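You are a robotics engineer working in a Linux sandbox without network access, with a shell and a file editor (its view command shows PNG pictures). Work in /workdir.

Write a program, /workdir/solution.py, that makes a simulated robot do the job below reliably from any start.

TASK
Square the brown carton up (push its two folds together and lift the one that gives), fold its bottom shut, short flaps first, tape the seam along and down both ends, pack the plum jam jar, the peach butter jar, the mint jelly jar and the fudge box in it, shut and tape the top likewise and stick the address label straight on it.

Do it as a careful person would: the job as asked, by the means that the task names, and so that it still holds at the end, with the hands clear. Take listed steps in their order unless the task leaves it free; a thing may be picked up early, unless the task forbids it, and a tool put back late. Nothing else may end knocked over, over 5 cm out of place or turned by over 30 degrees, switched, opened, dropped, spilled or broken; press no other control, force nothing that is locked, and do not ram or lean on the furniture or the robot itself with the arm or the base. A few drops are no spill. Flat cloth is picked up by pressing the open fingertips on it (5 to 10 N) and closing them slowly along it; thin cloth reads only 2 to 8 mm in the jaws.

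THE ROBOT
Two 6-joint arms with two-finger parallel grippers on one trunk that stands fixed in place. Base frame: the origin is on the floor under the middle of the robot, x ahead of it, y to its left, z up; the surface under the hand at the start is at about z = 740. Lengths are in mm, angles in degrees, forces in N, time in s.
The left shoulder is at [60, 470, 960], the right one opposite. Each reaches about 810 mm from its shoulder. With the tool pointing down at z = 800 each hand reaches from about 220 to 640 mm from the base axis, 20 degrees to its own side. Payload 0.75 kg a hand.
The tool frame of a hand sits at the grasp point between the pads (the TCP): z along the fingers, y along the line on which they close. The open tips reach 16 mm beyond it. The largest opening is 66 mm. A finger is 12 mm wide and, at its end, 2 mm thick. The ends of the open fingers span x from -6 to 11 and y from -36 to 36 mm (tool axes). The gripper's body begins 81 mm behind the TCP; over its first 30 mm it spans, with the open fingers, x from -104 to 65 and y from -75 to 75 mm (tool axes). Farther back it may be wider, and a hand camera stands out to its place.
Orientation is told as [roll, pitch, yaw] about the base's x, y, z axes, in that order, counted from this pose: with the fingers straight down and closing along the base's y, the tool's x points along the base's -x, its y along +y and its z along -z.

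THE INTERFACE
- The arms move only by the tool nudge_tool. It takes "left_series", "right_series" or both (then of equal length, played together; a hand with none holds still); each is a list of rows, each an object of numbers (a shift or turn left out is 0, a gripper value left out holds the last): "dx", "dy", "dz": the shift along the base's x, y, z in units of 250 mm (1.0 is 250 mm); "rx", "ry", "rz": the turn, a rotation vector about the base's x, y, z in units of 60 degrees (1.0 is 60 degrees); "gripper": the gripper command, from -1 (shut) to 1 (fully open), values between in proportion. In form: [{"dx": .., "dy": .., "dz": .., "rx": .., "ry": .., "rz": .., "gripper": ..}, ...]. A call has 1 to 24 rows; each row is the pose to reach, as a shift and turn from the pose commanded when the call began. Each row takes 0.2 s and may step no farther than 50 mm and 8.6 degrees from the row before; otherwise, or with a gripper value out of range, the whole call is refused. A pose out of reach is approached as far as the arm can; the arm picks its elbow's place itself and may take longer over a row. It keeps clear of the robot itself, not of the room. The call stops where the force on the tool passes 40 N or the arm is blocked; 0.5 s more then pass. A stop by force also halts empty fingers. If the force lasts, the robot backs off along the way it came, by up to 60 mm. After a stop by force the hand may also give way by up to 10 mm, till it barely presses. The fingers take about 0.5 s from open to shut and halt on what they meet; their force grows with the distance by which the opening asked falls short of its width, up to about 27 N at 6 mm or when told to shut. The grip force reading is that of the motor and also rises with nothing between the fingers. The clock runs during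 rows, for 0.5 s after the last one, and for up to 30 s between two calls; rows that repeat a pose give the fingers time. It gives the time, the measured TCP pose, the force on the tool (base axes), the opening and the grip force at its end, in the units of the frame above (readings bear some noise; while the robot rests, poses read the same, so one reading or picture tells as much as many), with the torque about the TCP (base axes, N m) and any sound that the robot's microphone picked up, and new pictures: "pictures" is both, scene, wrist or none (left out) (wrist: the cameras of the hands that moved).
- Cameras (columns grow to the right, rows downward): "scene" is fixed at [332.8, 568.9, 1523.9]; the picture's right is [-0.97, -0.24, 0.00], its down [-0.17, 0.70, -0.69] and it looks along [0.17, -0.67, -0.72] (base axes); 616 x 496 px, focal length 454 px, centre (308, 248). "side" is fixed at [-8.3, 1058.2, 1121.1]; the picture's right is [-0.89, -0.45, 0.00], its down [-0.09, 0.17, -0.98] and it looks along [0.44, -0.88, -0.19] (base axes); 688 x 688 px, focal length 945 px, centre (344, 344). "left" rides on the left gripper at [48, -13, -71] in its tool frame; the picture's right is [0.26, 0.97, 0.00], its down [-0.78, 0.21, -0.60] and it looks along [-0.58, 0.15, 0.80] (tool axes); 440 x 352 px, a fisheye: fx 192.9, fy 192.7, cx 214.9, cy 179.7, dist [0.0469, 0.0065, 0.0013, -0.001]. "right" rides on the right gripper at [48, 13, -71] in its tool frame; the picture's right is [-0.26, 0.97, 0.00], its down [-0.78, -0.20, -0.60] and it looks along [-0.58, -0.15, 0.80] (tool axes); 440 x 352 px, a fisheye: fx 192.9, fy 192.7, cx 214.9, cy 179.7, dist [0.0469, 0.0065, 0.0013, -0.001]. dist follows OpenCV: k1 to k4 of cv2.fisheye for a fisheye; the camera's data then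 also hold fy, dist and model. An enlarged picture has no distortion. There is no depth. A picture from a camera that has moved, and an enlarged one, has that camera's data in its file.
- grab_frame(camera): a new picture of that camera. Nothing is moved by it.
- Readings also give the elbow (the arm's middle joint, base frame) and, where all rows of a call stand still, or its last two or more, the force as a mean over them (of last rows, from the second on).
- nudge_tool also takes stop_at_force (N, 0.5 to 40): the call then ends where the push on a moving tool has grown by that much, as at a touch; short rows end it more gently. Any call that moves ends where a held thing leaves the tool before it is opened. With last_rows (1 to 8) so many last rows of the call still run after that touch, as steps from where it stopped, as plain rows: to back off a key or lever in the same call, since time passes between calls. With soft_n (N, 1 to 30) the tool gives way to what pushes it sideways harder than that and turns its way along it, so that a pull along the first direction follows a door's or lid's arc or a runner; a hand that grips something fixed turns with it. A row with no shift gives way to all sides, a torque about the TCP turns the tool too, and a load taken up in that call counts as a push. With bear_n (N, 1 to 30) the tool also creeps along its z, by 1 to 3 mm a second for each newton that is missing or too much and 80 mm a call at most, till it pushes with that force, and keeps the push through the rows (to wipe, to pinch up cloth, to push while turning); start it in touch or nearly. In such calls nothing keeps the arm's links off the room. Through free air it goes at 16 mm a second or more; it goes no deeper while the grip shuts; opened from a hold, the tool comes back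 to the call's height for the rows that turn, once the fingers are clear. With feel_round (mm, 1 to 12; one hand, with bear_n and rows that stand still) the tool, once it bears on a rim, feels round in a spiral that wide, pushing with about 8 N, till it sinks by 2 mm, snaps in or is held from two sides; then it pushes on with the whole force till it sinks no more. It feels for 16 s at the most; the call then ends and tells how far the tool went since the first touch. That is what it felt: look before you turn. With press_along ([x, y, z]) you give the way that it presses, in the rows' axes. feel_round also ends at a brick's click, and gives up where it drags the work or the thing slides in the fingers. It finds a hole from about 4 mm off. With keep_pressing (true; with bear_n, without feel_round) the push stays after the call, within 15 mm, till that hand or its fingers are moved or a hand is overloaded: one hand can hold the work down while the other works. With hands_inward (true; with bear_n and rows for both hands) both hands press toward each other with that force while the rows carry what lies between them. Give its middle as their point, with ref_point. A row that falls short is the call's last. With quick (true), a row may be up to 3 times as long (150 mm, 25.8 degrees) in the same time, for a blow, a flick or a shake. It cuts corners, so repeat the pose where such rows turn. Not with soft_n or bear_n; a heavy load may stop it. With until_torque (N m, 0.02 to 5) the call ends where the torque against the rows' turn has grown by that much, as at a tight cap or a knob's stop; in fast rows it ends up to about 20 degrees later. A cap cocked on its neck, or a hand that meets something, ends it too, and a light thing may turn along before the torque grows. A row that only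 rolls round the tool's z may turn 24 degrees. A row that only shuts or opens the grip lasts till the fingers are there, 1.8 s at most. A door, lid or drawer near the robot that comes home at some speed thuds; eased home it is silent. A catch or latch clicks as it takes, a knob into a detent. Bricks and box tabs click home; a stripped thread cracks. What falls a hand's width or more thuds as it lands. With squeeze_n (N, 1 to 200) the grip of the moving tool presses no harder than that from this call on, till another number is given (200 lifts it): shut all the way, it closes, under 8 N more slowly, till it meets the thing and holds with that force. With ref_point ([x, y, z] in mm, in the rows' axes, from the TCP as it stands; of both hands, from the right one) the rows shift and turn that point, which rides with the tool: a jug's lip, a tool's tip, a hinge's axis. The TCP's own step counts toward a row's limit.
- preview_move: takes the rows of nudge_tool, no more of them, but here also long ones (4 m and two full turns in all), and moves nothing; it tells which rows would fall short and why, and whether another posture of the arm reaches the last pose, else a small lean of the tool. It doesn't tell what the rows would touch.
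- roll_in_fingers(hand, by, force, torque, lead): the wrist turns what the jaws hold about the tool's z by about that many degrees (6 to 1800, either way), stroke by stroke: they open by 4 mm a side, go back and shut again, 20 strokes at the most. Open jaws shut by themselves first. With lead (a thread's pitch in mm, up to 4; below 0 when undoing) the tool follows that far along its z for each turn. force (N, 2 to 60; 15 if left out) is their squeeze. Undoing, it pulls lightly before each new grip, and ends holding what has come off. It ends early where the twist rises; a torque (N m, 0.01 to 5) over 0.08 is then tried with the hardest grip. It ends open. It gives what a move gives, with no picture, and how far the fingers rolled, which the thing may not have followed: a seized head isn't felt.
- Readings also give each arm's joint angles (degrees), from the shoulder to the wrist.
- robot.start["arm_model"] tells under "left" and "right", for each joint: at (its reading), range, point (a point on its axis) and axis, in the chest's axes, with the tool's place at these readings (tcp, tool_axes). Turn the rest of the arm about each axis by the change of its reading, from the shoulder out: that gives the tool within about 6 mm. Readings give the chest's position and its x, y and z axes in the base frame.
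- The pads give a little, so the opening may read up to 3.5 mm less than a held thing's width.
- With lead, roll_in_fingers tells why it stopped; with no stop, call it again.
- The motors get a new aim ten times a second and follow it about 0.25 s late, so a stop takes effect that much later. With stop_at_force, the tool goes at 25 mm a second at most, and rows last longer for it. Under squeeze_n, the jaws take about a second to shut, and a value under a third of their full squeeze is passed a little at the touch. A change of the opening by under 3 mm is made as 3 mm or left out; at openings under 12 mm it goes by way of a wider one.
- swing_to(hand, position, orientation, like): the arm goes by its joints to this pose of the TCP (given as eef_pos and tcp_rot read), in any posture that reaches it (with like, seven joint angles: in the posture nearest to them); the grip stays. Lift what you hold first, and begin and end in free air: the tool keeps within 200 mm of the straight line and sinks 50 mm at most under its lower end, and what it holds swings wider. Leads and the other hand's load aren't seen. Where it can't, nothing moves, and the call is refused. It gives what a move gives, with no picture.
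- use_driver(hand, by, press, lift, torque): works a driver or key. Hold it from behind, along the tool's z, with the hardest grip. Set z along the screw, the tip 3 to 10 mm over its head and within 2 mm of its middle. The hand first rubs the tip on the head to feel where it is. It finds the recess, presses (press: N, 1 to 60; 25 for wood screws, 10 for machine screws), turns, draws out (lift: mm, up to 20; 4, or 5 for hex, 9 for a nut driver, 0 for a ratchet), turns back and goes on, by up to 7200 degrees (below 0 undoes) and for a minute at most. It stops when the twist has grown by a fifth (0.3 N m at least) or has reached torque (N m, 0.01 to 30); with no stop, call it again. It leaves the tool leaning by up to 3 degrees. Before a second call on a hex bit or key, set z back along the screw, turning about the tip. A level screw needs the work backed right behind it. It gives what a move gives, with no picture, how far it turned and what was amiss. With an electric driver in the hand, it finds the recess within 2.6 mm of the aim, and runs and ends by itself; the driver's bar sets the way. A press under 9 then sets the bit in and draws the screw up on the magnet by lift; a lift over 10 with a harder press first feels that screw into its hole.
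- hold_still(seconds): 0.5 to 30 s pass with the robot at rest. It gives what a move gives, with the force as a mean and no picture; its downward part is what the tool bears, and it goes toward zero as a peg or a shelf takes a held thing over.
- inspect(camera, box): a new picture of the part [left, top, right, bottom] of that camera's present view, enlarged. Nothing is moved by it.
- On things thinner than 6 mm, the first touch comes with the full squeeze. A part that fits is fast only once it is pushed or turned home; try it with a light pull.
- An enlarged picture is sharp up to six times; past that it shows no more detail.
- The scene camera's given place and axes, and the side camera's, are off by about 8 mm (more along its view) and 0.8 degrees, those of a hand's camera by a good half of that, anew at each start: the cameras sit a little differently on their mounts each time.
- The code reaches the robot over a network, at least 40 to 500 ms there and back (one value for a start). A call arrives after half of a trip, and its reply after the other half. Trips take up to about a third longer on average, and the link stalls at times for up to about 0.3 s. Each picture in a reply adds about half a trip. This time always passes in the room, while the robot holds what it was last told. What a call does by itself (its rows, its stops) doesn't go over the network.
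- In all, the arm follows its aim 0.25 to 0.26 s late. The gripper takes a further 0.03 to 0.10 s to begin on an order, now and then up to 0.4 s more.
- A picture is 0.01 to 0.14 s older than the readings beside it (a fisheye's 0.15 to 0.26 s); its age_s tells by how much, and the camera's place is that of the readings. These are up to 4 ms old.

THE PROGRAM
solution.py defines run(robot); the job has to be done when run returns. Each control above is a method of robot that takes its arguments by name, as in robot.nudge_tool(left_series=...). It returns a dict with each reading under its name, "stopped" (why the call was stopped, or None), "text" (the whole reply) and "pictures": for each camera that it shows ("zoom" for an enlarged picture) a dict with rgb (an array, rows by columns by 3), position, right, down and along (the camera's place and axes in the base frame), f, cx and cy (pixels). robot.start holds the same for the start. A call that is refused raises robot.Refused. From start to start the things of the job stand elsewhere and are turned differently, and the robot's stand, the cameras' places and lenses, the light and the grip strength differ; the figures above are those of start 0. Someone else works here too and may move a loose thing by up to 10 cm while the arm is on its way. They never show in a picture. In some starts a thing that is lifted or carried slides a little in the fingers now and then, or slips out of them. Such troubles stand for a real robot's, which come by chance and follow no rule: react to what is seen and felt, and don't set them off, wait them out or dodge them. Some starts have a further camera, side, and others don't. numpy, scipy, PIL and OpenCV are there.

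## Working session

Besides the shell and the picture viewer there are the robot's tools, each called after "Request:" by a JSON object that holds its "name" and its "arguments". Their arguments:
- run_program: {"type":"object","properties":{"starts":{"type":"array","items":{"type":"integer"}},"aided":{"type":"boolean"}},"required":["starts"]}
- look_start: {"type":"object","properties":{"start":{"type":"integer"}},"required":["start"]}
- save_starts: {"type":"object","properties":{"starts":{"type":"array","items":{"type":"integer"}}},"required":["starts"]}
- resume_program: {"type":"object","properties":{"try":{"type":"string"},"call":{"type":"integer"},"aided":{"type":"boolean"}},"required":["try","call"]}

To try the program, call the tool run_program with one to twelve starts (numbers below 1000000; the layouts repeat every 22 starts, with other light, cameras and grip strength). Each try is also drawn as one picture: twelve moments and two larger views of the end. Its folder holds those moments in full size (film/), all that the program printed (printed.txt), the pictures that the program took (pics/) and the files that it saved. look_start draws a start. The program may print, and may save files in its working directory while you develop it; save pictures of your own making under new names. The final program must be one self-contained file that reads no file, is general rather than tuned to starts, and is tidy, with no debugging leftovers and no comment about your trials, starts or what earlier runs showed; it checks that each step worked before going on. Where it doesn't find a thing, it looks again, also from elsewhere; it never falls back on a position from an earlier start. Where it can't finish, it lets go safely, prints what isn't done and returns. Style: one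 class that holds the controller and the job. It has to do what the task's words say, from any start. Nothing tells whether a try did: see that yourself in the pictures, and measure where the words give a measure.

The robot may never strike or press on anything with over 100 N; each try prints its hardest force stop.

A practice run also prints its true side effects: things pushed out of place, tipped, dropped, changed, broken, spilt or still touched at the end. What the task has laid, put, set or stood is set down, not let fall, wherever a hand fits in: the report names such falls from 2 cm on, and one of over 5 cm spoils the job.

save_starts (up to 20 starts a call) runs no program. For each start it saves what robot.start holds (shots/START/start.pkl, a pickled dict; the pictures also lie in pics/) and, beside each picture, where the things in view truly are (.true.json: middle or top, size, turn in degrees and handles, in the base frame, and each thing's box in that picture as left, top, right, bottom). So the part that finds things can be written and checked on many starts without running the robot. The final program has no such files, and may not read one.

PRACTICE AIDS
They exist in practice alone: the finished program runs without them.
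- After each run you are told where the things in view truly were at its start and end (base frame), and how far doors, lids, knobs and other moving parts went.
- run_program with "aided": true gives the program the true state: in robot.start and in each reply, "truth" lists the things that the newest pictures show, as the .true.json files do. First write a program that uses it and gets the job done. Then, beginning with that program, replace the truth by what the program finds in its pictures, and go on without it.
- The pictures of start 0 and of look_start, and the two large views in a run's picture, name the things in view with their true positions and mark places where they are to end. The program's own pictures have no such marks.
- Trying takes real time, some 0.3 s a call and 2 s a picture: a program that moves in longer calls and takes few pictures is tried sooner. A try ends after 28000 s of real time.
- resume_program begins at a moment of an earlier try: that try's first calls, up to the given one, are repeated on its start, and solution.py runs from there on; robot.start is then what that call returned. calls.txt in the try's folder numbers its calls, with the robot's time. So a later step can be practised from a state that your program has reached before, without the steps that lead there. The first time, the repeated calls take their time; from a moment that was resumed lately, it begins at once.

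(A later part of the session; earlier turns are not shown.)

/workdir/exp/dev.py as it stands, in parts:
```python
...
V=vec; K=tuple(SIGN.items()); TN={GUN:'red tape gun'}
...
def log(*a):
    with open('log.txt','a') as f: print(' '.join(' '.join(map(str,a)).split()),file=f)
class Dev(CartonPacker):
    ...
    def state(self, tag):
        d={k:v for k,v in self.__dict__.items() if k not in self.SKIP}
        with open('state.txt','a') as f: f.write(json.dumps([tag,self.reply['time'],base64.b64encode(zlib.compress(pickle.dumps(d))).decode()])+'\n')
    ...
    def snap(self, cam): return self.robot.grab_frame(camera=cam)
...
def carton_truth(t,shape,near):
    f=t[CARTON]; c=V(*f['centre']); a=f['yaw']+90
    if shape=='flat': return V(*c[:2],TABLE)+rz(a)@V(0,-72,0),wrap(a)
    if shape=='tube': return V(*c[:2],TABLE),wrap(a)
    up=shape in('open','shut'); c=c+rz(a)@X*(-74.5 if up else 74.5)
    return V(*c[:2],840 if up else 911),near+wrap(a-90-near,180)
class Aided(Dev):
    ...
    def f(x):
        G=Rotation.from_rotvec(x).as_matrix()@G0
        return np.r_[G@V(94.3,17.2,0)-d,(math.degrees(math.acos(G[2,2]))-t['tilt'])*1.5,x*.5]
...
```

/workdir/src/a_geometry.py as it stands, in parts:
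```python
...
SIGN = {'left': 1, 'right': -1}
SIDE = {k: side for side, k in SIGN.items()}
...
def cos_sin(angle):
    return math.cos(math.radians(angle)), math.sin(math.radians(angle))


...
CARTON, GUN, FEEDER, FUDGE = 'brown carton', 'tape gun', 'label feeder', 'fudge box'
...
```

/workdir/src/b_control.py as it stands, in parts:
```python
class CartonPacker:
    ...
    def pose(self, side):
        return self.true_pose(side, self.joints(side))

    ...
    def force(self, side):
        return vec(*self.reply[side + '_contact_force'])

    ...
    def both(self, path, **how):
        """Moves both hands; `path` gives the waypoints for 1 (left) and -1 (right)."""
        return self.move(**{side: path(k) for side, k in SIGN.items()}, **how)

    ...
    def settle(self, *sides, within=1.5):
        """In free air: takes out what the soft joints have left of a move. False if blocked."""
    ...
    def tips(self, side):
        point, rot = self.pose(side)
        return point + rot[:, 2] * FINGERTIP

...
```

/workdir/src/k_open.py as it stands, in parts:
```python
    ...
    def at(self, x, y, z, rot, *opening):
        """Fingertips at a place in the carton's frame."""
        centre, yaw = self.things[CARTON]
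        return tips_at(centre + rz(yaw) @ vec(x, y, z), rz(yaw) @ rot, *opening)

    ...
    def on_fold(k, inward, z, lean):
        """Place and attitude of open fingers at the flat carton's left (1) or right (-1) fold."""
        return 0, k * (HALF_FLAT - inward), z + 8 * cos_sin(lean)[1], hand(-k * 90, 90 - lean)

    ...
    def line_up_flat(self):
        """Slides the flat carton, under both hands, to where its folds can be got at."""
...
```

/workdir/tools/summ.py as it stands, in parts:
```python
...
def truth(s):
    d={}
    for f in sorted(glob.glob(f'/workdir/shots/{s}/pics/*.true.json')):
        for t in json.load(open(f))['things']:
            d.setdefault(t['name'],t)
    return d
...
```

```bash
cd /workdir && ./lg 66 0 open | grep -v '^raise\|^Traceback\|Unfin' | cut -c1-150
```

```text
== open 104
C flat [460.7 -10.7 740. ] 11.0 tilt 0 bbf=0 bw=178 fbf=0 ftf=0 lbf=0 ltf=0 lw=2 rbf=-0
dragged | l e[8 -1 12] F[7 -3 4] o0 | r e[13 1 15] F[8 1 6] o0
C flat [428.3 0.9 740. ] 9.0 tilt 0 bbf=0 bw=178 fbf=0 ftf=0 lbf=0 ltf=0 lw=2
floor [-0.9 0.8] | l e[0 -3 5] F[-3 0 9] o66 | r e[1 1 7] F[-9 -6 14] o66
-9 367 [-0.4 0.6] | l e[0 0 0] F[-4 4 2] o66 | r e[0 -1 1] F[-4 -3 2] o66
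-3 353 [-0.1 0.6] | l e[1 -1 0] F[-3 3 2] o66 | r e[0 0 1] F[-4 -3 2] o66
4 351 [-1.1 0.5] | l e[1 5 -2] F[-5 8 3] o66 | r e[3 -6 1] F[-5 -8 5] o66
lifted 349 | l e[1 8 -2] F[-4 10 4] o66 | r e[3 -9 -5] F[5 -4 -2] o66
16 348 | l e[3 14 -3] F[-8 19 7] o66 | r e[7 -17 -2] F[-2 -16 2] o66
22 348 | l e[4 19 -3] F[-12 23 10] o66 | r e[11 -23 -3] F[-2 -20 1] o66
28 346 | l e[6 23 -3] F[-12 27 11] o66 | r e[14 -28 -3] F[-2 -24 4] o66
! square:729 ['stopped in row 2 (left hand): the force on the tool passed its limit at 40 N (the readings are from after the ']
34 348 | l e[0 0 0] F[-2 3 2] o66 | r e[0 0 0] F[2 -2 0] o66
! square:729 ['stopped in row 11 (left hand): the force on the tool passed its limit at 40 N (the readings are from after the']
40 348 | l e[0 0 0] F[-2 2 0] o66 | r e[0 0 0] F[2 -2 0] o66
! square:733 ['stopped in row 18 (left hand): the force on the tool passed its limit at 40 N (the readings are from after the']
square | l e[0 0 0] F[2 -3 2] o65 | r e[0 0 0] F[4 0 9] o66
bent | l e[0 6 -8] F[-7 12 1] o66 | r e[5 -11 0] F[6 -5 4] o66
C tube [429. -27. 740.] 7.0 tilt 0 bbf=0 btf=-0 bw=104.5 fbf=0 lbf=-0 lw=75.5 rbf=0 rw=75.5
== stand 187
pinched | l e[4 1 0] F[-1 7 5] o3 | r e[0 2 3] F[-1 -3 6] o2
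stood | l e[-1 0 4] F[2 -4 1] o2 | r e[-1 0 5] F[6 7 5] o2
C standing [390.5 -2.7 911. ] -89.0 tilt 90 bbf=0 fbf=1.3 ftf=1.4 lbf=-0.6 ltf=-0 lw=89.5 rbf=-0.7 rtf=0 rw=89.5
! crease_short_flaps:788 ['stopped in row 3 (left hand): the held thing left the tool; the commanded pose is now the measured one']
! crease_short_flaps:788 ['stopped in row 3 (left hand): the held thing left the tool; the commanded pose is now the measured one']
creased | l e[0 0 0] F[2 -1 4] o9 | r e[0 0 0] F[-1 0 3] o9
C standing [393.5 -2.4 911. ] -88.0 tilt 90 bbf=0 fbf=1.3 ftf=1.3 lbf=90.2 ltf=-0 lw=88.4 rbf=91.2 rtf=0 rw=88.4
== bottom 243
pinched | l e[-1 -2 0] F[-4 2 1] o2 | r e[-2 -3 0] F[2 2 0] o66
turned | l e[-1 1 -1] F[0 3 2] o2 | r e[-3 -3 0] F[1 2 0] o66
C standing [393.8 -5.9 911. ] -6.0 tilt 90 bbf=0.1 btf=0.3 bw=92.7 fbf=1.3 lbf=90.1 ltf=-0 lw=87.3 rbf=91.1 rw=87.3
right | l e[1 3 -2] F[3 0 1] o4 | r e[3 1 15] F[1 2 10] o0
rolled | l e[4 3 -1] F[6 -7 0] o3 | r e[-2 3 9] F[-3 2 8] o0
hold | l e[2 -1 14] F[1 -1 11] o0 | r e[1 2 -3] F[5 3 0] o50
C inverted [415.8 12.3 911. ] 4.0 tilt 90 bbf=82.7 bw=87.5 fbf=90.3 ftf=1.3 lbf=90.1 ltf=-0 lw=92.5 rbf=91.1 rw=92.5
== tape1 297
! far right 626
(138, 40, 84) t0.10 e [1. 1. -9.] F-3
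grip [54.1 -0.4 -4.7] [-0.3 -2.7 0.4]
! far right 604
(132, -45, 84) t0.12 e [1. -1. -12.] F-3
! far right 604
! far right 604
! roll:1111 ['stopped in row 4 (right hand): the arm was blocked; the commanded pose is now the measured one']
(110, -45, 84, 22) t0.11 e [0. 0. 0.] F-4
! roll:1111 ['stopped in row 10 (right hand): the arm was blocked; the commanded pose is now the measured one']
(110, -8, 84, 22) t-0.07 e [0. 0. 0.] F-3
! roll:1111 ['stopped in row 11 (right hand): the arm was blocked; the commanded pose is now the measured one']
(116, -8, 84) t0.01 e [0. 0. 0.] F-1
grip [53.7 0.5 -6.2] [14.3 -1.3 -2.3]
! far right 610
! roll:1111 ['stopped in row 13 (right hand): the arm was blocked; the commanded pose is now the measured one']
(90, 24, 88) t0.00 e [0. 0. 0.] F-1
! roll:1111 ['stopped in row 12 (right hand): the arm was blocked; the commanded pose is now the measured one']
(72, -8, 88) t0.02 e [0. 0. 0.] F-2
! roll:1111 ['stopped in row 12 (right hand): the arm was blocked; the commanded pose is now the measured one']
(55, -9, 88) t0.01 e [0. 0. 0.] F-0
! roll:1111 ['stopped in row 21 (right hand): the arm was blocked; the commanded pose is now the measured one']
(-20, -9, 86) t-0.07 e [0. 0. 0.] F-3
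(-75, -9, 84) t-1.40 e [46. -30. -15.] F-7
(-128, -4, 78) t0.07 e [0. 3. -10.] F-5
(-128, -14, 40) t0.30 e [1. 3. -8.] F-6
grip [27.7 -0.3 -1. ] [-0. 2.1 9.1]
(-128, -14, 40) t0.33 e [1. 3. -11.] F-7
(-108, -14, 40, -20) t0.38 e [-1. -1. 4.] F-4
(-108, -50, 40, -20) t0.04 e [-0. -0. 8.] F1
(-108, -50, 47, -20) t0.21 e [-3. 0. 5.] F-6
(-108, -50, 54, -20) t0.33 e [-3. -1. 8.] F-4
(-108, -50, 60, -20) t0.43 e [-2. -0. 4.] F-2
(-150, 50, 48) t0.37 e [-2. -3. -1.] F-7
(0, 120, 45) t0.31 e [-5. -4. 1.] F-6
C inverted [367.7 78.6 911. ] -21.0 tilt 90 bbf=53.1 btf=2.3 bw=92.7 fbf=43.8 lbf=90 ltf=-0 lw=87.3 rbf=91.3 rw=87.3
== flip 420
squeezed | l e[12 16 -5] F[2 20 1] o66 | r e[-1 -10 -13] F[-9 -22 3] o66
! flip:1064 ['stopped in row 3 (left hand): the force on the tool passed its limit at 40 N (the readings are from after the ']
set down | l e[0 0 0] F[-1 1 5] o66 | r e[0 0 0] F[0 0 -1] o66
! flip:1067 ['stopped in row 6 (left hand): the force on the tool passed its limit at 43 N (the readings are from after the ']
== pack 445
C open [356.9 -136.9 840. ] -7.0 tilt 90 bbf=53 btf=3.3 bw=92.7 fbf=48.2 ftf=1 lbf=90.1 ltf=0.1 lw=87.3 rbf=91
picked plum jam jar (-15, 0, 0) | l e[0 2 -6] F[0 0 -4] o51 | r e[1 1 5] F[1 1 0] o66
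! blocked ['left'] | l e[21 10 -8] F[9 -3 -1] o51 | r e[-6 3 8] F[-7 1 -1] o66
in | l e[0 -7 44] F[-9 12 21] o51 | r e[-2 0 8] F[0 1 0] o66
! limit left [63.3 74.4 33.9 30.7 47.5 -84.2]
! lower:381 ['stopped in row 2 (left hand): the force on the tool passed its limit at 40 N (the readings are from after the ']
down | l e[0 0 0] F[1 -2 8] o51 | r e[0 0 0] F[0 1 0] o66
! let_go:865 ['heard: thud']
C open [244.8 -79.5 840. ] -30.0 tilt 90 bbf=53 btf=5.9 bw=92.7 fbf=53.3 ftf=6.5 lbf=90.1 ltf=0.1 lw=87.3 rbf=92.7 rw=87.3
picked peach butter jar (-30, 8, 0) | l e[2 0 -4] F[5 -4 -4] o51 | r e[0 -2 -1] F[2 1 0] o66
aside peach butter jar [600. 400. 740.] | l e[2 1 0] F[0 0 2] o51 | r e[0 -2 0] F[1 0 0] o66
MOVED peach butter jar [600. 400. 740.] [599. 401. 773.]
picked peach butter jar (-45, 0, 0) | l e[0 1 -4] F[0 0 -6] o51 | r e[0 -2 1] F[0 1 -1] o66
! put_in:925 ['stopped in row 8 (left hand): the force on the tool passed its limit at 48 N (the readings are from after the ']
in | l e[0 0 0] F[-1 1 0] o52 | r e[0 0 0] F[-1 -1 -1] o66
! put_in:927 ['stopped in row 18 (left hand): the arm was blocked (hand on something outside); the commanded pose is now the ']
! lower:381 ['stopped in row 12 (left hand): the force on the tool passed its limit at 42 N (the readings are from after the']
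down | l e[0 0 0] F[-1 -1 2] o54 | r e[0 0 0] F[0 0 0] o66
! put_in:931 ['stopped in row 14 (left hand): the force on the tool passed its limit at 40 N (the readings are from after the']
! put_in:932 ['heard: thud, thud']
! put_in:933 ['heard: thud']
C open [99.5 -81. 840. ] -90.0 tilt 77 bbf=53.7 btf=5.2 bw=92.7 fbf=15.2 lbf=90 ltf=1.5 lw=87.3 rbf=91.2 rtf=-0.1 rw=87.3
```

```bash
cd /workdir
cat > exp/s1.py <<'EOF'
def run(robot):
    b=Aided(robot); b.line_up_flat(); b.state('flat')
    floor={1:0,-1:0}
    def fold(k,i,z,lean): 
        x,y,zz,r=b.on_fold(k,i,z+floor[k],lean); return b.at(x,y,z+floor[k]+6*abs(cos_sin(lean)[1]),r,66)
    span=lambda: np.linalg.norm(b.tips('left')-b.tips('right'))
    first=True
    for L,R,lift in [((12,1.5),(-5,3),20),((20,1.5),(-5,3),20),((12,1.5),(20,7),20),((20,1.5),(20,3),20),((4,1.5),(-5,3),20),((12,4),(-5,3),20),((12,1.5),(5,3),20),((12,1.5),(-12,3),20),((12,1.5),(-5,3),40)]:
        P={1:L,-1:R}; f=lambda k,i,dz=0: fold(k,i,P[k][1]+dz,P[k][0])
        b.both(lambda k:[f(k,-15,60 if first else 30),f(k,-15,15)]); b.settle(*SIGN); first=False
        b.snap('left'); b.snap('scene'); b.things[CARTON]=carton_truth(b.truth,'flat',0)
        b.both(lambda k:[f(k,-15,-6-P[k][1])],speed=30)
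        floor={k:floor[k]+b.pose(SIDE[k])[0][2]-f(k,-15,-P[k][1])[0][2] for k in SIDE}
        b.both(lambda k:[f(k,-20,12),f(k,-10)],speed=30); b.settle(*SIGN,within=.8)
        b.both(lambda k:[f(k,5)],speed=25); s0=span()
        ez=[b.pose(SIDE[k])[0][2]-f(k,0)[0][2] for k in (1,-1)]
        b.both(lambda k:[f(k,7,(k<0)*lift)],speed=30); o=[]
        for i in range(10,28,3):
            b.both(lambda k:[f(k,i,(k<0)*lift)],speed=20); o.append('%d:%.0f/%.0f'%(i,span()-s0,(b.force('left')[1]-b.force('right')[1])/2))
            if span()<s0-4: break
        b.snap('scene'); log(L,R,lift,V(*floor.values()),V(*ez),round(s0),*o,'lw',b.truth['brown carton left wall']['now'],'tilt',b.truth[CARTON]['tilt'])
        b.both(lambda k:[f(k,6,(k<0)*lift),f(k,4,2),f(k,-12,2)],speed=30)
EOF
./mk exp/s1.py x x 66 2 lane
```

```text
resume /workdir/runs/066_start2 79
```

Request:
{"name": "resume_program", "arguments": {"try": "066_start2", "call": 79, "aided": true}}

```text
start 2: the program ran to its end; ended at 270 s after 175 calls; force stops 0; side effects: none; picture: runs/067_start2/film.png
truly, at the start (base frame, mm): brown carton middle [465.0, 82.0, 742.0], turned -90.0 degrees; plum jam jar middle [665.0, 209.0, 773.0], turned -21.0 degrees; brown carton inside top [423.0, 82.0, 816.0], turned -90.0 degrees; peach butter jar middle [664.0, 446.0, 773.0], turned -117.0 degrees; mint jelly jar middle [583.0, -393.0, 773.0], turned -55.0 degrees; fudge box middle [712.0, -365.0, 760.0], turned 94.0 degrees; address label middle [415.0, 380.0, 815.0], turned -90.0 degrees; brown carton left bottom flap middle [384.0, 110.0, 748.0], turned to 0.0 degrees (shut 90.0, open 0.0); label feeder middle [441.0, 380.0, 777.0], turned -90.0 degrees; brown carton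 left wall middle [465.0, 110.0, 748.0], turned to 2.0 degrees (shut 90.0, open 0.0); brown carton front bottom flap middle [380.0, 82.0, 742.0], turned to 0.0 degrees (shut 90.0, open 0.0); brown carton left top flap middle [546.0, 110.0, 748.0], turned to 0.0 degrees (shut 90.0, open 0.0); brown carton front top flap middle [550.0, 82.0, 742.0], turned to 0.0 degrees (shut 90.0, open 0.0); brown carton back bottom flap middle [380.0, -62.0, 751.0], turned to 0.0 degrees (shut 90.0, open 0.0); brown carton back wall middle [465.0, -62.0, 751.0], turned to 178.0 degrees (shut 90.0, open 0.0); brown carton right bottom flap middle [384.0, -90.0, 744.0], turned to -0.0 degrees (shut 90.0, open 0.0)
truly, at the end (base frame, mm): brown carton middle [429.0, 52.0, 742.0], turned -95.0 degrees; plum jam jar middle [665.0, 209.0, 773.0], turned -21.0 degrees; brown carton inside top [387.0, 55.0, 816.0], turned -95.0 degrees; peach butter jar middle [664.0, 446.0, 773.0], turned -117.0 degrees; mint jelly jar middle [583.0, -393.0, 773.0], turned -55.0 degrees; fudge box middle [712.0, -365.0, 760.0], turned 94.0 degrees; address label middle [415.0, 380.0, 815.0], turned -90.0 degrees; brown carton right wall middle [416.0, -121.0, 744.0], turned to 2.0 degrees (shut 90.0, open 0.0); brown carton left wall middle [432.0, 79.0, 748.0], turned to 2.0 degrees (shut 90.0, open 0.0); brown carton back wall middle [418.0, -93.0, 751.0], turned to 178.0 degrees (shut 90.0, open 0.0); brown carton left top flap middle [513.0, 73.0, 748.0], turned to -0.0 degrees (shut 90.0, open 0.0); red tape gun middle [488.0, -266.0, 769.0], turned 5.0 degrees; brown carton left bottom flap middle [351.0, 86.0, 748.0], turned to 0.0 degrees (shut 90.0, open 0.0); brown carton back bottom flap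 middle [333.0, -86.0, 751.0], turned to 0.2 degrees (shut 90.0, open 0.0); brown carton front top flap middle [514.0, 45.0, 742.0], turned to 0.3 degrees (shut 90.0, open 0.0); brown carton back top flap middle [503.0, -100.0, 751.0], turned to 0.0 degrees (shut 90.0, open 0.0)
truly, parts that move: brown carton left bottom flap turns from 90 (shut) to 0 (open) degrees: 0 at the start, 0 to 0 on the way, 0 at the end; brown carton left wall turns from 90 (shut) to 0 (open) degrees: 2 at the start, 2 to 2.1 on the way, 2 at the end; brown carton front bottom flap turns from 90 (shut) to 0 (open) degrees: 0 at the start, 0 to 0.2 on the way, 0.2 at the end; brown carton left top flap turns from 90 (shut) to 0 (open) degrees: 0 at the start, -0.1 to 0 on the way, -0 at the end; brown carton front top flap turns from 90 (shut) to 0 (open) degrees: 0 at the start, 0 to 0.5 on the way, 0.3 at the end; brown carton back bottom flap turns from 90 (shut) to 0 (open) degrees: 0 at the start, 0 to 0.2 on the way, 0.2 at the end; brown carton back wall turns from 90 (shut) to 0 (open) degrees: 178 at the start, 177.9 to 178 on the way, 178 at the end; brown carton right bottom flap turns from 90 (shut) to 0 (open) degrees: -0 at the start, -0 to -0 on the way, -0 at the end
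```

```bash
cd /workdir && cut -c1-200 runs/067*/log.txt
```

```text
C flat [465. 10. 740.] 0.0 tilt 0 bbf=0 bw=178 fbf=0 lbf=0 ltf=0 lw=2 rbf=-0 rtf=-0
dragged | l e[11 -4 14] F[ 7 -3 4] o0 | r e[12 1 14] F[6 1 5] o0
C flat [414. 30. 740.] 0.0 tilt 0 bbf=0 bw=178 fbf=0 ftf=0 lbf=0 ltf=0 lw=2
(12, 1.5) (-5, 3) 20 [ 1.2 -1.4] [-0.1 -1. ] 353 10:-3/13 13:-2/16 16:-3/18 19:-3/22 22:-2/24 25:-3/27 lw 2.0 tilt 1
(20, 1.5) (-5, 3) 20 [ 1.7 -1.4] [-0.6 0.3] 353 10:-0/14 13:-0/17 16:-0/21 19:-1/24 22:-0/26 25:-1/29 lw 2.1 tilt 2
(12, 1.5) (20, 7) 20 [2. 0.3] [ 0. -1.2] 349 10:-17/3 lw 2.0 tilt 0
(20, 1.5) (20, 3) 20 [2.2 0.1] [-1.2 -1.9] 349 10:-1/12 13:-0/15 16:-0/18 19:-1/20 22:-0/24 25:-1/28 lw 2.0 tilt 2
(4, 1.5) (-5, 3) 20 [ 1.4 -1.7] [-0.4 -0.6] 355 10:-0/15 13:0/18 16:0/21 19:-1/22 22:-1/25 25:-1/27 lw 2.0 tilt 2
(12, 4) (-5, 3) 20 [ 1.4 -1.1] [3.4 0.1] 346 10:-14/4 lw 2.0 tilt 0
(12, 1.5) (5, 3) 20 [ 1.7 -1.1] [-0.2 0.1] 351 10:-0/13 13:0/15 16:0/18 19:-0/22 22:-1/25 25:-0/27 lw 2.0 tilt 2
(12, 1.5) (-12, 3) 20 [ 1.7 -1.3] [0.5 0.4] 354 10:-1/14 13:-1/17 16:-1/20 19:-1/23 22:-1/26 25:-1/27 lw 2.0 tilt 2
(12, 1.5) (-5, 3) 40 [ 1.6 -1.4] [-0.7 -0.2] 353 10:-1/13 13:-0/16 16:-1/18 19:-1/21 22:-0/25 25:-0/27 lw 2.0 tilt 6
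```

```bash
cd /workdir && cat exp/e3.py | cut -c1-220; head -40 runs/009*/printed.txt | cut -c1-200; echo; head -24 runs/013*/printed.txt | cut -c1-200
```

```text
def run(robot):
    b=Bot(robot,ST)
    X=465;YL=182;YR=-162
    def RL(t): return Rx(-t)@frame(V(0,0,-1),x=V(0,1,0))
    def RR(t): return Rx(t)@frame(V(0,0,-1),x=V(0,-1,0))
    b.path(left=[tip((X,YL+15,748),RL(15))],right=[tip((X,YR-15,748),RR(12))],v=40)
    b.path(left=[tip((X,YL+15,744),RL(15))],right=[tip((X,YR-15,746),RR(20))],v=40)
    b.path(left=[tip((X,YL-6,744),RL(15))],right=[tip((X,YR+6,746),RR(20))],v=20); b.show('in')
    b.path(left=[tip((X,YL-6,744),RL(18))],right=[tip((X,YR+8,785),RR(20))],v=30); b.show('up')
    for d in (10,14,18,22,26,30):
        b.path(left=[tip((X,YL-d,744),RL(18))],right=[tip((X,YR+d,785),RR(20))],v=20); b.show(d)
        b.zoom('scene',V(X,0,780),200); b.carton()
        if b.truth['brown carton back wall']['now']<174: break
    else: return
    b.state('pop')
    for a in (25,35,50,70,90):
        r=145; d=r*(1-math.cos(math.radians(a))); e=-8 if a<40 else -3
        b.path(left=[tip((X,YL+e-d*.7,744),RL(15+a*.4))],right=[tip((X,YR-e+d*.3,746+(r-5)*math.sin(math.radians(a))),RR(20))],v=50); b.show(a)
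        b.zoom('scene',V(X,0,800),200); b.carton()
        if b.truth['brown carton back wall']['now']>177: return
    b.state('sq')
    b.by('right',(0,-60,0),v=30); b.by('right',(0,-30,60)); b.show('off')
    b.zoom('scene',V(X,0,800),200); b.carton()
in l [470 189 760] e[5 9 1] F[-5 9 4] o66.1 r [ 468 -170 761] e[ 3 -9 0] F[ -8 -13 7] o66.1
up l [472 189 761] e[7 8 2] F[5 4 3] o65.8 r [ 470 -169 795] e[ 5 -10 -5] F[-1 -8 -2] o66.1
10 l [472 189 761] e[ 7 12 1] F[-5 10 5] o65.8 r [ 471 -169 797] e[ 6 -12 -3] F[ -4 -12 1] o66.1
 C ([464.0, 85.0, 751.0], -89.0, 6) btf=0 bw=178 ftf=-0 lbf=0 ltf=0 lw=2 rbf=-0 rtf=-0
14 l [472 188 761] e[ 7 15 1] F[-8 15 10] o65.5 r [ 473 -169 796] e[ 8 -15 -4] F[ -5 -14 1] o66.1
 C ([465.0, 85.0, 751.0], -89.0, 5) btf=0 bw=178 ftf=-0 lbf=0 ltf=0 lw=2 rbf=-0 rtf=-0
18 l [473 188 761] e[ 8 19 2] F[-12 20 11] o64.8 r [ 474 -169 794] e[ 9 -20 -6] F[ -4 -16 2] o66.1
 C ([465.0, 84.0, 751.0], -89.0, 5) btf=0 bw=178 ftf=-0 lbf=0 ltf=0 lw=2 rbf=-0 rtf=-0
22 l [474 187 761] e[ 9 22 1] F[-11 23 12] o64.8 r [ 476 -169 793] e[ 11 -24 -7] F[ -5 -18 2] o66.1
 C ([467.0, 83.0, 743.0], -89.0, 1) btf=0 bw=167.9 ftf=-0 lbf=0 ltf=0 lw=12.1 rbf=-0 rtf=-0
25 l [475 183 761] e[10 12 2] F[ 3 10 4] o65.8 r [ 472 -169 816] e[ 7 -13 -4] F[ 6 -4 -1] o66.1
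 C ([466.0, 76.0, 743.0], -90.0, 0) btf=0 bw=157.2 ftf=0.1 lbf=0 ltf=0 lw=22.8 rbf=-0 rtf=-0
35 l [476 178 760] e[11 14 2] F[ 0 13 7] o65.8 r [ 472 -162 840] e[ 7 -11 -1] F[-1 -8 1] o66.1
 C ([467.0, 68.0, 743.0], -90.0, 1) btf=0 bw=145 ftf=0.1 lbf=0 ltf=0 lw=35 rbf=-0 rtf=-0
50 l [476 165 760] e[11 13 2] F[ 0 12 8] o65.8 r [ 470 -155 868] e[ 5 -6 -1] F[ 0 -4 -1] o65.8
 C ([466.0, 52.0, 744.0], -90.0, 1) btf=0 bw=130.3 ftf=0.1 lbf=0 ltf=0 lw=49.7 rbf=-0 rtf=-0 rw=49.7
70 l [476 135 758] e[11 12 2] F[-4 12 6] o65.8 r [ 469 -140 896] e[ 4 -4 4] F[ 0 -4 0] o65.8
 C ([468.0, 19.0, 745.0], -91.0, 2) btf=0 bw=107.2 ftf=0.1 lbf=0 ltf=0 lw=72.8 rbf=-0 rtf=-0 rw=72.8
90 l [477 101 756] e[12 11 2] F[-5 10 6] o65.8 r [ 469 -123 904] e[ 4 -2 3] F[-5 -5 3] o66.1
 C ([468.0, -16.0, 746.0], -91.0, 2) bbf=0 btf=0 bw=85.3 lbf=0 ltf=0 lw=94.7 rbf=-0 rtf=-0 rw=94.7
off l [471 92 756] e[6 2 2] F[-3 4 4] o66.1 r [ 467 -212 961] e[ 2 -1 0] F[ 0 0 -3] o66.1
 C ([463.0, -26.0, 744.0], -90.0, 1) bbf=0 btf=0 bw=142.4 fbf=0.4 ftf=0.1 lbf=0 ltf=0 lw=37.6 rtf=0

77.4954567994963 [ 465.  -115.5  886. ]
4 l [468 96 760] e[ 3 7 -7] F[ 5 0 -5] o66.1 r [ 467 -124 903] e[ 2 -1 2] F[4 3 2] o66.1
10 l [467 92 781] e[ 2 5 -7] F[ 6 -2 -5] o66.1 r [ 467 -127 903] e[ 2 -1 2] F[6 2 3] o66.1
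 C ([463.0, -24.0, 758.0], -90.0, 9) bbf=0 btf=0 bw=76.8 lbf=0 ltf=0 lw=103.2 rbf=-0 rtf=-0 rw=103.2
20 l [465 83 812] e[ 0 4 -9] F[ 3 0 -4] o66.1 r [ 467 -128 903] e[ 2 -1 2] F[5 1 2] o66.1
 C ([462.0, -30.0, 774.0], -90.0, 19) bbf=0 btf=0 bw=67 lbf=0 ltf=0 lw=113 rbf=-0 rtf=-0 rw=113
30 l [467 67 846] e[ 2 3 -6] F[ 0 3 -2] o66.1 r [ 467 -129 902] e[ 2 -2 2] F[4 1 2] o66.1
 C ([462.0, -38.0, 791.0], -90.0, 29) bbf=0 btf=0 bw=55.9 lbf=0 ltf=0 lw=124.1 rbf=-0 rtf=-0 rw=124.1
40 l [467 48 874] e[ 2 3 -6] F[-1 3 -2] o66.1 r [ 467 -129 902] e[ 2 -1 2] F[3 2 2] o65.8
 C ([462.0, -48.0, 804.0], -89.0, 39) bbf=0 btf=0 bw=45.8 lbf=0 ltf=0 lw=134.2 rbf=-0 rtf=-0 rw=134.2
50 l [476 34 896] e[11 13 -8] F[-2 12 -2] o66.1 r [ 474 -141 902] e[ 9 -13 2] F[ 4 -8 4] o65.8
 C ([468.0, -51.0, 816.0], -92.0, 48) bbf=0 btf=0 bw=45 lbf=0 ltf=0 lw=135 rbf=-0 rtf=-0 rw=135
40 l [469 48 876] e[ 4 3 -4] F[ 4 -1 -1] o66.1 r [ 468 -129 902] e[ 3 -2 2] F[-3 -4 2] o66.1
30 l [468 67 850] e[ 3 2 -2] F[2 1 1] o66.1 r [ 468 -128 902] e[3 0 2] F[-3 -3 3] o66.1
20 l [466 81 819] e[ 1 2 -2] F[0 0 2] o66.1 r [ 467 -127 903] e[2 0 2] F[-4 -3 2] o66.1
10 l [466 89 787] e[ 1 2 -1] F[-4 3 2] o66.1 r [ 467 -126 903] e[2 0 2] F[-3 -3 3] o66.1
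0 l [468 90 756] e[3 0 2] F[-6 7 6] o65.5 r [ 467 -121 902] e[2 0 1] F[-6 -4 1] o66.1
 C ([462.0, -28.0, 746.0], -90.0, 2) bbf=0 btf=0 bw=79.5 lbf=0 ltf=0 lw=100.5 rbf=-0 rtf=-0 rw=100.5
 C ([462.0, -28.0, 742.0], -90.0, 0) bbf=0 btf=0 bw=101.7 lbf=0 ltf=0 lw=78.3 rbf=-0 rtf=-0 rw=78.3
```

```bash
cd /workdir
cat > exp/s1.py <<'EOF'
def run(robot):
    b=Aided(robot)
    floor={1:0,-1:0}
    def fold(k,i,z,lean): 
        x,y,zz,r=b.on_fold(k,i,z+floor[k],lean); return b.at(x,y,z+floor[k]+6*abs(cos_sin(lean)[1]),r,66)
    span=lambda: np.linalg.norm(b.tips('left')-b.tips('right'))
    first=True
    for L,R,lift in [((24,.5),(22,3),12),((24,.5),(22,4.3),12),((24,2),(22,3),12),((24,2),(22,4.3),12),((30,.5),(22,3.5),12),((30,1.5),(30,2.5),12),((12,1),(22,4.3),12),((12,1),(22,3),12),((18,3),(18,5),12),((24,1),(22,1.5),12)]:
        P={1:L,-1:R}; f=lambda k,i,dz=0: fold(k,i,P[k][1]+dz,P[k][0])
        b.both(lambda k:[f(k,-15,60 if first else 30),f(k,-15,15)]); b.settle(*SIGN); first=False
        b.snap('scene'); b.things[CARTON]=carton_truth(b.truth,'flat',0)
        b.both(lambda k:[f(k,-15,-4-P[k][1])],speed=30)
        floor={k:floor[k]+b.pose(SIDE[k])[0][2]-f(k,-15,-P[k][1])[0][2] for k in SIDE}
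        b.both(lambda k:[f(k,-20,12),f(k,-8)],speed=30); b.settle(*SIGN,within=.6)
        b.both(lambda k:[f(k,-3)],speed=25); b.settle(*SIGN,within=.6)
        b.both(lambda k:[f(k,5)],speed=25); s0=span()
        ez=[b.pose(SIDE[k])[0][2]-f(k,0,-P[k][1])[0][2] for k in (1,-1)]
        b.both(lambda k:[f(k,6,(k<0)*lift)],speed=30); o=[]
        for i in range(8,25,3):
            b.both(lambda k:[f(k,i,(k<0)*lift)],speed=20); o.append('%d:%.0f/%.0f'%(i,span()-s0,(b.force('left')[1]-b.force('right')[1])/2))
            if span()<s0-4: break
        b.snap('scene'); log(L,R,lift,V(*floor.values()),V(*ez),round(s0),*o,'lw',b.truth['brown carton left wall']['now'],'tilt',b.truth[CARTON]['tilt'])
        b.both(lambda k:[f(k,6,(k<0)*lift),f(k,4,2),f(k,-12,2)],speed=30)
EOF
./mk exp/s1.py x x 67 2 flat
```

```text
resume /workdir/runs/067_start2 99
```

Request:
{"name": "resume_program", "arguments": {"try": "067_start2", "call": 99, "aided": true}}

```text
start 2: the program ran to its end; ended at 309 s after 205 calls; force stops 2, the hardest at 40 N; side effects: none; picture: runs/068_start2/film.png
truly, at the start (base frame, mm): brown carton middle [465.0, 82.0, 742.0], turned -90.0 degrees; plum jam jar middle [665.0, 209.0, 773.0], turned -21.0 degrees; brown carton inside top [423.0, 82.0, 816.0], turned -90.0 degrees; peach butter jar middle [664.0, 446.0, 773.0], turned -117.0 degrees; mint jelly jar middle [583.0, -393.0, 773.0], turned -55.0 degrees; fudge box middle [712.0, -365.0, 760.0], turned 94.0 degrees; address label middle [415.0, 380.0, 815.0], turned -90.0 degrees; brown carton left bottom flap middle [384.0, 110.0, 748.0], turned to 0.0 degrees (shut 90.0, open 0.0); label feeder middle [441.0, 380.0, 777.0], turned -90.0 degrees;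 brown carton left wall middle [465.0, 110.0, 748.0], turned to 2.0 degrees (shut 90.0, open 0.0); brown carton front bottom flap middle [380.0, 82.0, 742.0], turned to 0.0 degrees (shut 90.0, open 0.0); brown carton left top flap middle [546.0, 110.0, 748.0], turned to 0.0 degrees (shut 90.0, open 0.0); brown carton front top flap middle [550.0, 82.0, 742.0], turned to 0.0 degrees (shut 90.0, open 0.0); brown carton back bottom flap middle [380.0, -62.0, 751.0], turned to 0.0 degrees (shut 90.0, open 0.0); brown carton back wall middle [465.0, -62.0, 751.0], turned to 178.0 degrees (shut 90.0, open 0.0); brown carton right bottom flap middle [384.0, -90.0, 744.0], turned to -0.0 degrees (shut 90.0, open 0.0)
truly, at the end (base frame, mm): brown carton middle [436.0, 52.0, 742.0], turned -95.0 degrees; plum jam jar middle [665.0, 209.0, 773.0], turned -21.0 degrees; brown carton inside top [394.0, 55.0, 816.0], turned -95.0 degrees; peach butter jar middle [664.0, 446.0, 773.0], turned -117.0 degrees; mint jelly jar middle [583.0, -393.0, 773.0], turned -55.0 degrees; fudge box middle [712.0, -365.0, 760.0], turned 94.0 degrees; address label middle [415.0, 380.0, 815.0], turned -90.0 degrees; brown carton left wall middle [438.0, 79.0, 748.0], turned to 2.0 degrees (shut 90.0, open 0.0); brown carton right wall middle [421.0, -120.0, 744.0], turned to 2.0 degrees (shut 90.0, open 0.0); red tape gun middle [497.0, -266.0, 769.0], turned 4.0 degrees; brown carton left top flap middle [519.0, 72.0, 748.0], turned to -0.0 degrees (shut 90.0, open 0.0); brown carton back wall middle [423.0, -93.0, 751.0], turned to 178.0 degrees (shut 90.0, open 0.0); brown carton left bottom flap middle [357.0, 86.0, 748.0], turned to 0.0 degrees (shut 90.0, open 0.0); brown carton right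 bottom flap middle [340.0, -113.0, 744.0], turned to 0.1 degrees (shut 90.0, open 0.0); brown carton front top flap middle [520.0, 45.0, 742.0], turned to 0.3 degrees (shut 90.0, open 0.0); brown carton back top flap middle [508.0, -100.0, 751.0], turned to 0.0 degrees (shut 90.0, open 0.0)
truly, parts that move: brown carton left bottom flap turns from 90 (shut) to 0 (open) degrees: 0 at the start, 0 to 0 on the way, 0 at the end; brown carton left wall turns from 90 (shut) to 0 (open) degrees: 2 at the start, 2 to 4.9 on the way, 2 at the end; brown carton front bottom flap turns from 90 (shut) to 0 (open) degrees: 0 at the start, 0 to 0.2 on the way, 0.2 at the end; brown carton left top flap turns from 90 (shut) to 0 (open) degrees: 0 at the start, 0 to 0 on the way, -0 at the end; brown carton front top flap turns from 90 (shut) to 0 (open) degrees: 0 at the start, 0 to 0.4 on the way, 0.3 at the end; brown carton back bottom flap turns from 90 (shut) to 0 (open) degrees: 0 at the start, 0 to 0 on the way, 0 at the end; brown carton back wall turns from 90 (shut) to 0 (open) degrees: 178 at the start, 175.1 to 178 on the way, 178 at the end; brown carton right bottom flap turns from 90 (shut) to 0 (open) degrees: -0 at the start, -0 to 0.1 on the way, 0.1 at the end
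```

```bash
cd /workdir && cut -c1-200 runs/068*/log.txt
```

```text
! run:1388 ['stopped in row 1 (left hand): the force on the tool passed its limit at 40 N (the readings are from after the ']
(24, 0.5) (22, 3) 12 [2.3 0.4] [0.3 0.4] 350 8:-1/11 11:-1/14 14:-2/18 17:-1/22 20:-1/24 23:0/1 lw 2.7 tilt 0
! run:1388 ['stopped in row 1 (left hand): the force on the tool passed its limit at 40 N (the readings are from after the ']
(24, 0.5) (22, 4.3) 12 [1.9 0.6] [0.8 2.8] 349 8:-0/14 11:-0/17 14:-1/21 17:-0/0 20:-39/4 lw 2.0 tilt 0
(24, 2) (22, 3) 12 [2.9 0.1] [2.5 1.5] 348 8:-2/11 11:-2/12 14:-3/16 17:-2/19 20:-3/22 23:-2/25 lw 2.1 tilt 0
(24, 2) (22, 4.3) 12 [2.7 0.4] [2.2 3.3] 348 8:-1/10 11:-1/14 14:-1/16 17:-1/20 20:-2/23 23:-2/26 lw 2.1 tilt 0
! blocked ['left'] | l e[ 0 0 -1] F[-2 1 1] o66 | r e[-2 0 -2] F[1 1 2] o66
(30, 0.5) (22, 3.5) 12 [3.1 0.6] [1.1 3.1] 349 8:-1/11 11:-1/14 14:-1/18 17:-1/20 20:-2/23 23:-2/27 lw 2.7 tilt 0
(30, 1.5) (30, 2.5) 12 [3. 0.3] [2.4 1.1] 347 8:-1/10 11:-1/13 14:-1/16 17:-2/18 20:-2/22 23:-2/24 lw 2.8 tilt 0
(12, 1) (22, 4.3) 12 [1.9 0.8] [0.8 3.9] 349 8:0/10 11:0/12 14:-0/16 17:-0/18 20:-0/20 23:-0/23 lw 3.7 tilt 0
(12, 1) (22, 3) 12 [1.5 0.6] [0.7 1.5] 350 8:-1/10 11:-0/12 14:0/15 17:-1/18 20:-1/20 23:-1/23 lw 3.8 tilt 0
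(18, 3) (18, 5) 12 [ 1.9 -0.5] [3. 4.8] 350 8:-1/11 11:-1/13 14:-0/16 17:-1/20 20:-1/23 23:-2/24 lw 3.2 tilt 0
(24, 1) (22, 1.5) 12 [ 2. -0.3] [0.4 0.9] 350 8:-1/11 11:-1/14 14:-1/17 17:-1/20 20:-2/23 23:-2/26 lw 2.8 tilt 0
```

```bash
cd /workdir && cat > exp/s1.py <<'EOF'
def run(robot):
    b=Aided(robot)
    floor={1:0,-1:0}
    def fold(k,i,z,lean): 
        x,y,zz,r=b.on_fold(k,i,z+floor[k],lean); return b.at(x,y,z+floor[k]+6*abs(cos_sin(lean)[1]),r,66)
    span=lambda: np.linalg.norm(b.tips('left')-b.tips('right'))
    first=True
    for L,R,lift in [((12,1),(22,4.5),28),((12,1),(22,3),28),((12,2.5),(22,4.5),28),((18,1),(22,4.5),28),((18,3),(18,5.5),28),((24,1),(22,4),28),((5,1),(22,4.5),28),((12,1),(14,5.5),28),((12,1),(22,1.5),28),((18,2),(22,3),28)]:
        P={1:L,-1:R}; f=lambda k,i,dz=0: fold(k,i,P[k][1]+dz,P[k][0])
        b.both(lambda k:[f(k,-15,60 if first else 30),f(k,-15,15)]); b.settle(*SIGN); first=False
        b.snap('scene'); b.things[CARTON]=carton_truth(b.truth,'flat',0)
        b.both(lambda k:[f(k,-15,-4-P[k][1])],speed=30)
        floor={k:floor[k]+b.pose(SIDE[k])[0][2]-f(k,-15,-P[k][1])[0][2] for k in SIDE}
        b.both(lambda k:[f(k,-20,12),f(k,-8)],speed=30); b.settle(*SIGN,within=.6)
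        b.both(lambda k:[f(k,-3)],speed=25); b.settle(*SIGN,within=.6)
        b.both(lambda k:[f(k,8)],speed=25); s0=span()
        ez=[b.pose(SIDE[k])[0][2]-f(k,0,-P[k][1])[0][2] for k in (1,-1)]; o=[]
        for i in (8,14,20):
            b.both(lambda k:[f(k,i,(k<0)*lift)],speed=20); b.snap('scene'); lw=[x['now'] for n,x in b.fresh.items() if n.endswith('wall')][0]; lw=min(lw,180-lw)
            o.append('%d:%.0f/%.0fN/%.1fdeg/z%.0f'%(i,span()-s0,(b.force('left')[1]-b.force('right')[1])/2,lw,b.tips('right')[2]-740))
            if lw>5 or span()<s0-8: break
        log(L,R,V(*ez),round(s0),*o)
        b.both(lambda k:[f(k,6,(k<0)*lift),f(k,4,2),f(k,-12,2)],speed=30)
EOF
./mk exp/s1.py x x 67 2 flat
```

```text
resume /workdir/runs/067_start2 99
```

Request:
{"name": "resume_program", "arguments": {"try": "067_start2", "call": 99, "aided": true}}

```text
start 2: the program ran to its end; ended at 294 s after 176 calls; force stops 0; side effects: none; picture: runs/069_start2/film.png
truly, at the start (base frame, mm): brown carton middle [465.0, 82.0, 742.0], turned -90.0 degrees; plum jam jar middle [665.0, 209.0, 773.0], turned -21.0 degrees; brown carton inside top [423.0, 82.0, 816.0], turned -90.0 degrees; peach butter jar middle [664.0, 446.0, 773.0], turned -117.0 degrees; mint jelly jar middle [583.0, -393.0, 773.0], turned -55.0 degrees; fudge box middle [712.0, -365.0, 760.0], turned 94.0 degrees; address label middle [415.0, 380.0, 815.0], turned -90.0 degrees; brown carton left bottom flap middle [384.0, 110.0, 748.0], turned to 0.0 degrees (shut 90.0, open 0.0); label feeder middle [441.0, 380.0, 777.0], turned -90.0 degrees; brown carton left wall middle [465.0, 110.0, 748.0], turned to 2.0 degrees (shut 90.0, open 0.0); brown carton front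 bottom flap middle [380.0, 82.0, 742.0], turned to 0.0 degrees (shut 90.0, open 0.0); brown carton left top flap middle [546.0, 110.0, 748.0], turned to 0.0 degrees (shut 90.0, open 0.0); brown carton front top flap middle [550.0, 82.0, 742.0], turned to 0.0 degrees (shut 90.0, open 0.0); brown carton back bottom flap middle [380.0, -62.0, 751.0], turned to 0.0 degrees (shut 90.0, open 0.0); brown carton back wall middle [465.0, -62.0, 751.0], turned to 178.0 degrees (shut 90.0, open 0.0); brown carton right bottom flap middle [384.0, -90.0, 744.0], turned to -0.0 degrees (shut 90.0, open 0.0)
truly, at the end (base frame, mm): brown carton middle [422.0, 69.0, 742.0], turned -99.0 degrees; plum jam jar middle [665.0, 209.0, 773.0], turned -21.0 degrees; brown carton inside top [380.0, 75.0, 816.0], turned -99.0 degrees; peach butter jar middle [664.0, 446.0, 773.0], turned -117.0 degrees; mint jelly jar middle [583.0, -393.0, 773.0], turned -55.0 degrees; fudge box middle [712.0, -365.0, 760.0], turned 94.0 degrees; address label middle [415.0, 380.0, 815.0], turned -90.0 degrees; brown carton left wall middle [426.0, 96.0, 748.0], turned to 2.0 degrees (shut 90.0, open 0.0); brown carton right wall middle [395.0, -102.0, 744.0], turned to 2.0 degrees (shut 90.0, open 0.0); brown carton left top flap middle [506.0, 83.0, 748.0], turned to -0.1 degrees (shut 90.0, open 0.0); brown carton back wall middle [400.0, -74.0, 751.0], turned to 178.0 degrees (shut 90.0, open 0.0); brown carton left bottom flap middle [346.0, 109.0, 748.0], turned to 0.0 degrees (shut 90.0, open 0.0); brown carton right bottom flap middle [315.0, -89.0, 744.0], turned to 0.0 degrees (shut 90.0, open 0.0); brown carton front top flap middle [506.0, 56.0, 742.0], turned to 0.4 degrees (shut 90.0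, open 0.0); red tape gun middle [489.0, -263.0, 769.0], turned 6.0 degrees; brown carton back top flap middle [484.0, -88.0, 751.0], turned to 0.1 degrees (shut 90.0, open 0.0)
truly, parts that move: brown carton left bottom flap turns from 90 (shut) to 0 (open) degrees: 0 at the start, 0 to 0 on the way, 0 at the end; brown carton left wall turns from 90 (shut) to 0 (open) degrees: 2 at the start, 2 to 11.4 on the way, 2 at the end; brown carton front bottom flap turns from 90 (shut) to 0 (open) degrees: 0 at the start, 0 to 0.3 on the way, 0.2 at the end; brown carton left top flap turns from 90 (shut) to 0 (open) degrees: 0 at the start, -0.1 to 0 on the way, -0.1 at the end; brown carton front top flap turns from 90 (shut) to 0 (open) degrees: 0 at the start, 0 to 0.5 on the way, 0.4 at the end; brown carton back bottom flap turns from 90 (shut) to 0 (open) degrees: 0 at the start, 0 to 0.1 on the way, 0.1 at the end; brown carton back wall turns from 90 (shut) to 0 (open) degrees: 178 at the start, 168.6 to 178 on the way, 178 at the end; brown carton right bottom flap turns from 90 (shut) to 0 (open) degrees: -0 at the start, -0 to -0 on the way, 0 at the end
```

```bash
cd /workdir && cut -c1-200 runs/069*/log.txt
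```

```text
(12, 1) (22, 4.5) [0.6 1. ] 350 8:-1/10N/5.9deg/z30
(12, 1) (22, 3) [1. 0.9] 349 8:0/10N/2.0deg/z27 14:-1/17N/2.0deg/z27 20:-0/22N/2.0deg/z24
(12, 2.5) (22, 4.5) [1.2 1.1] 349 8:-0/8N/2.0deg/z30 14:-0/15N/2.0deg/z29 20:-1/21N/2.0deg/z26
(18, 1) (22, 4.5) [-0.1 3.6] 349 8:-0/9N/2.0deg/z31 14:-1/15N/11.2deg/z31
(18, 3) (18, 5.5) [4.4 5.2] 346 8:0/9N/2.0deg/z31 14:0/16N/2.0deg/z30 20:-0/23N/2.1deg/z28
(24, 1) (22, 4) [0.5 3.1] 349 8:-1/9N/2.2deg/z30 14:-2/16N/11.1deg/z29
(5, 1) (22, 4.5) [0.3 3.7] 350 8:0/10N/2.0deg/z30 14:0/17N/2.0deg/z30 20:0/22N/2.0deg/z28
(12, 1) (14, 5.5) [0.9 3. ] 350 8:-0/10N/2.0deg/z30 14:-3/15N/11.4deg/z30
(12, 1) (22, 1.5) [ 1. -0.2] 349 8:-1/9N/2.0deg/z27 14:-1/17N/2.0deg/z27 20:-0/23N/2.0deg/z24
(18, 2) (22, 3) [-0.4 -0.4] 349 8:-2/8N/2.0deg/z30 14:-1/16N/2.0deg/z28 20:-1/21N/2.0deg/z26
```

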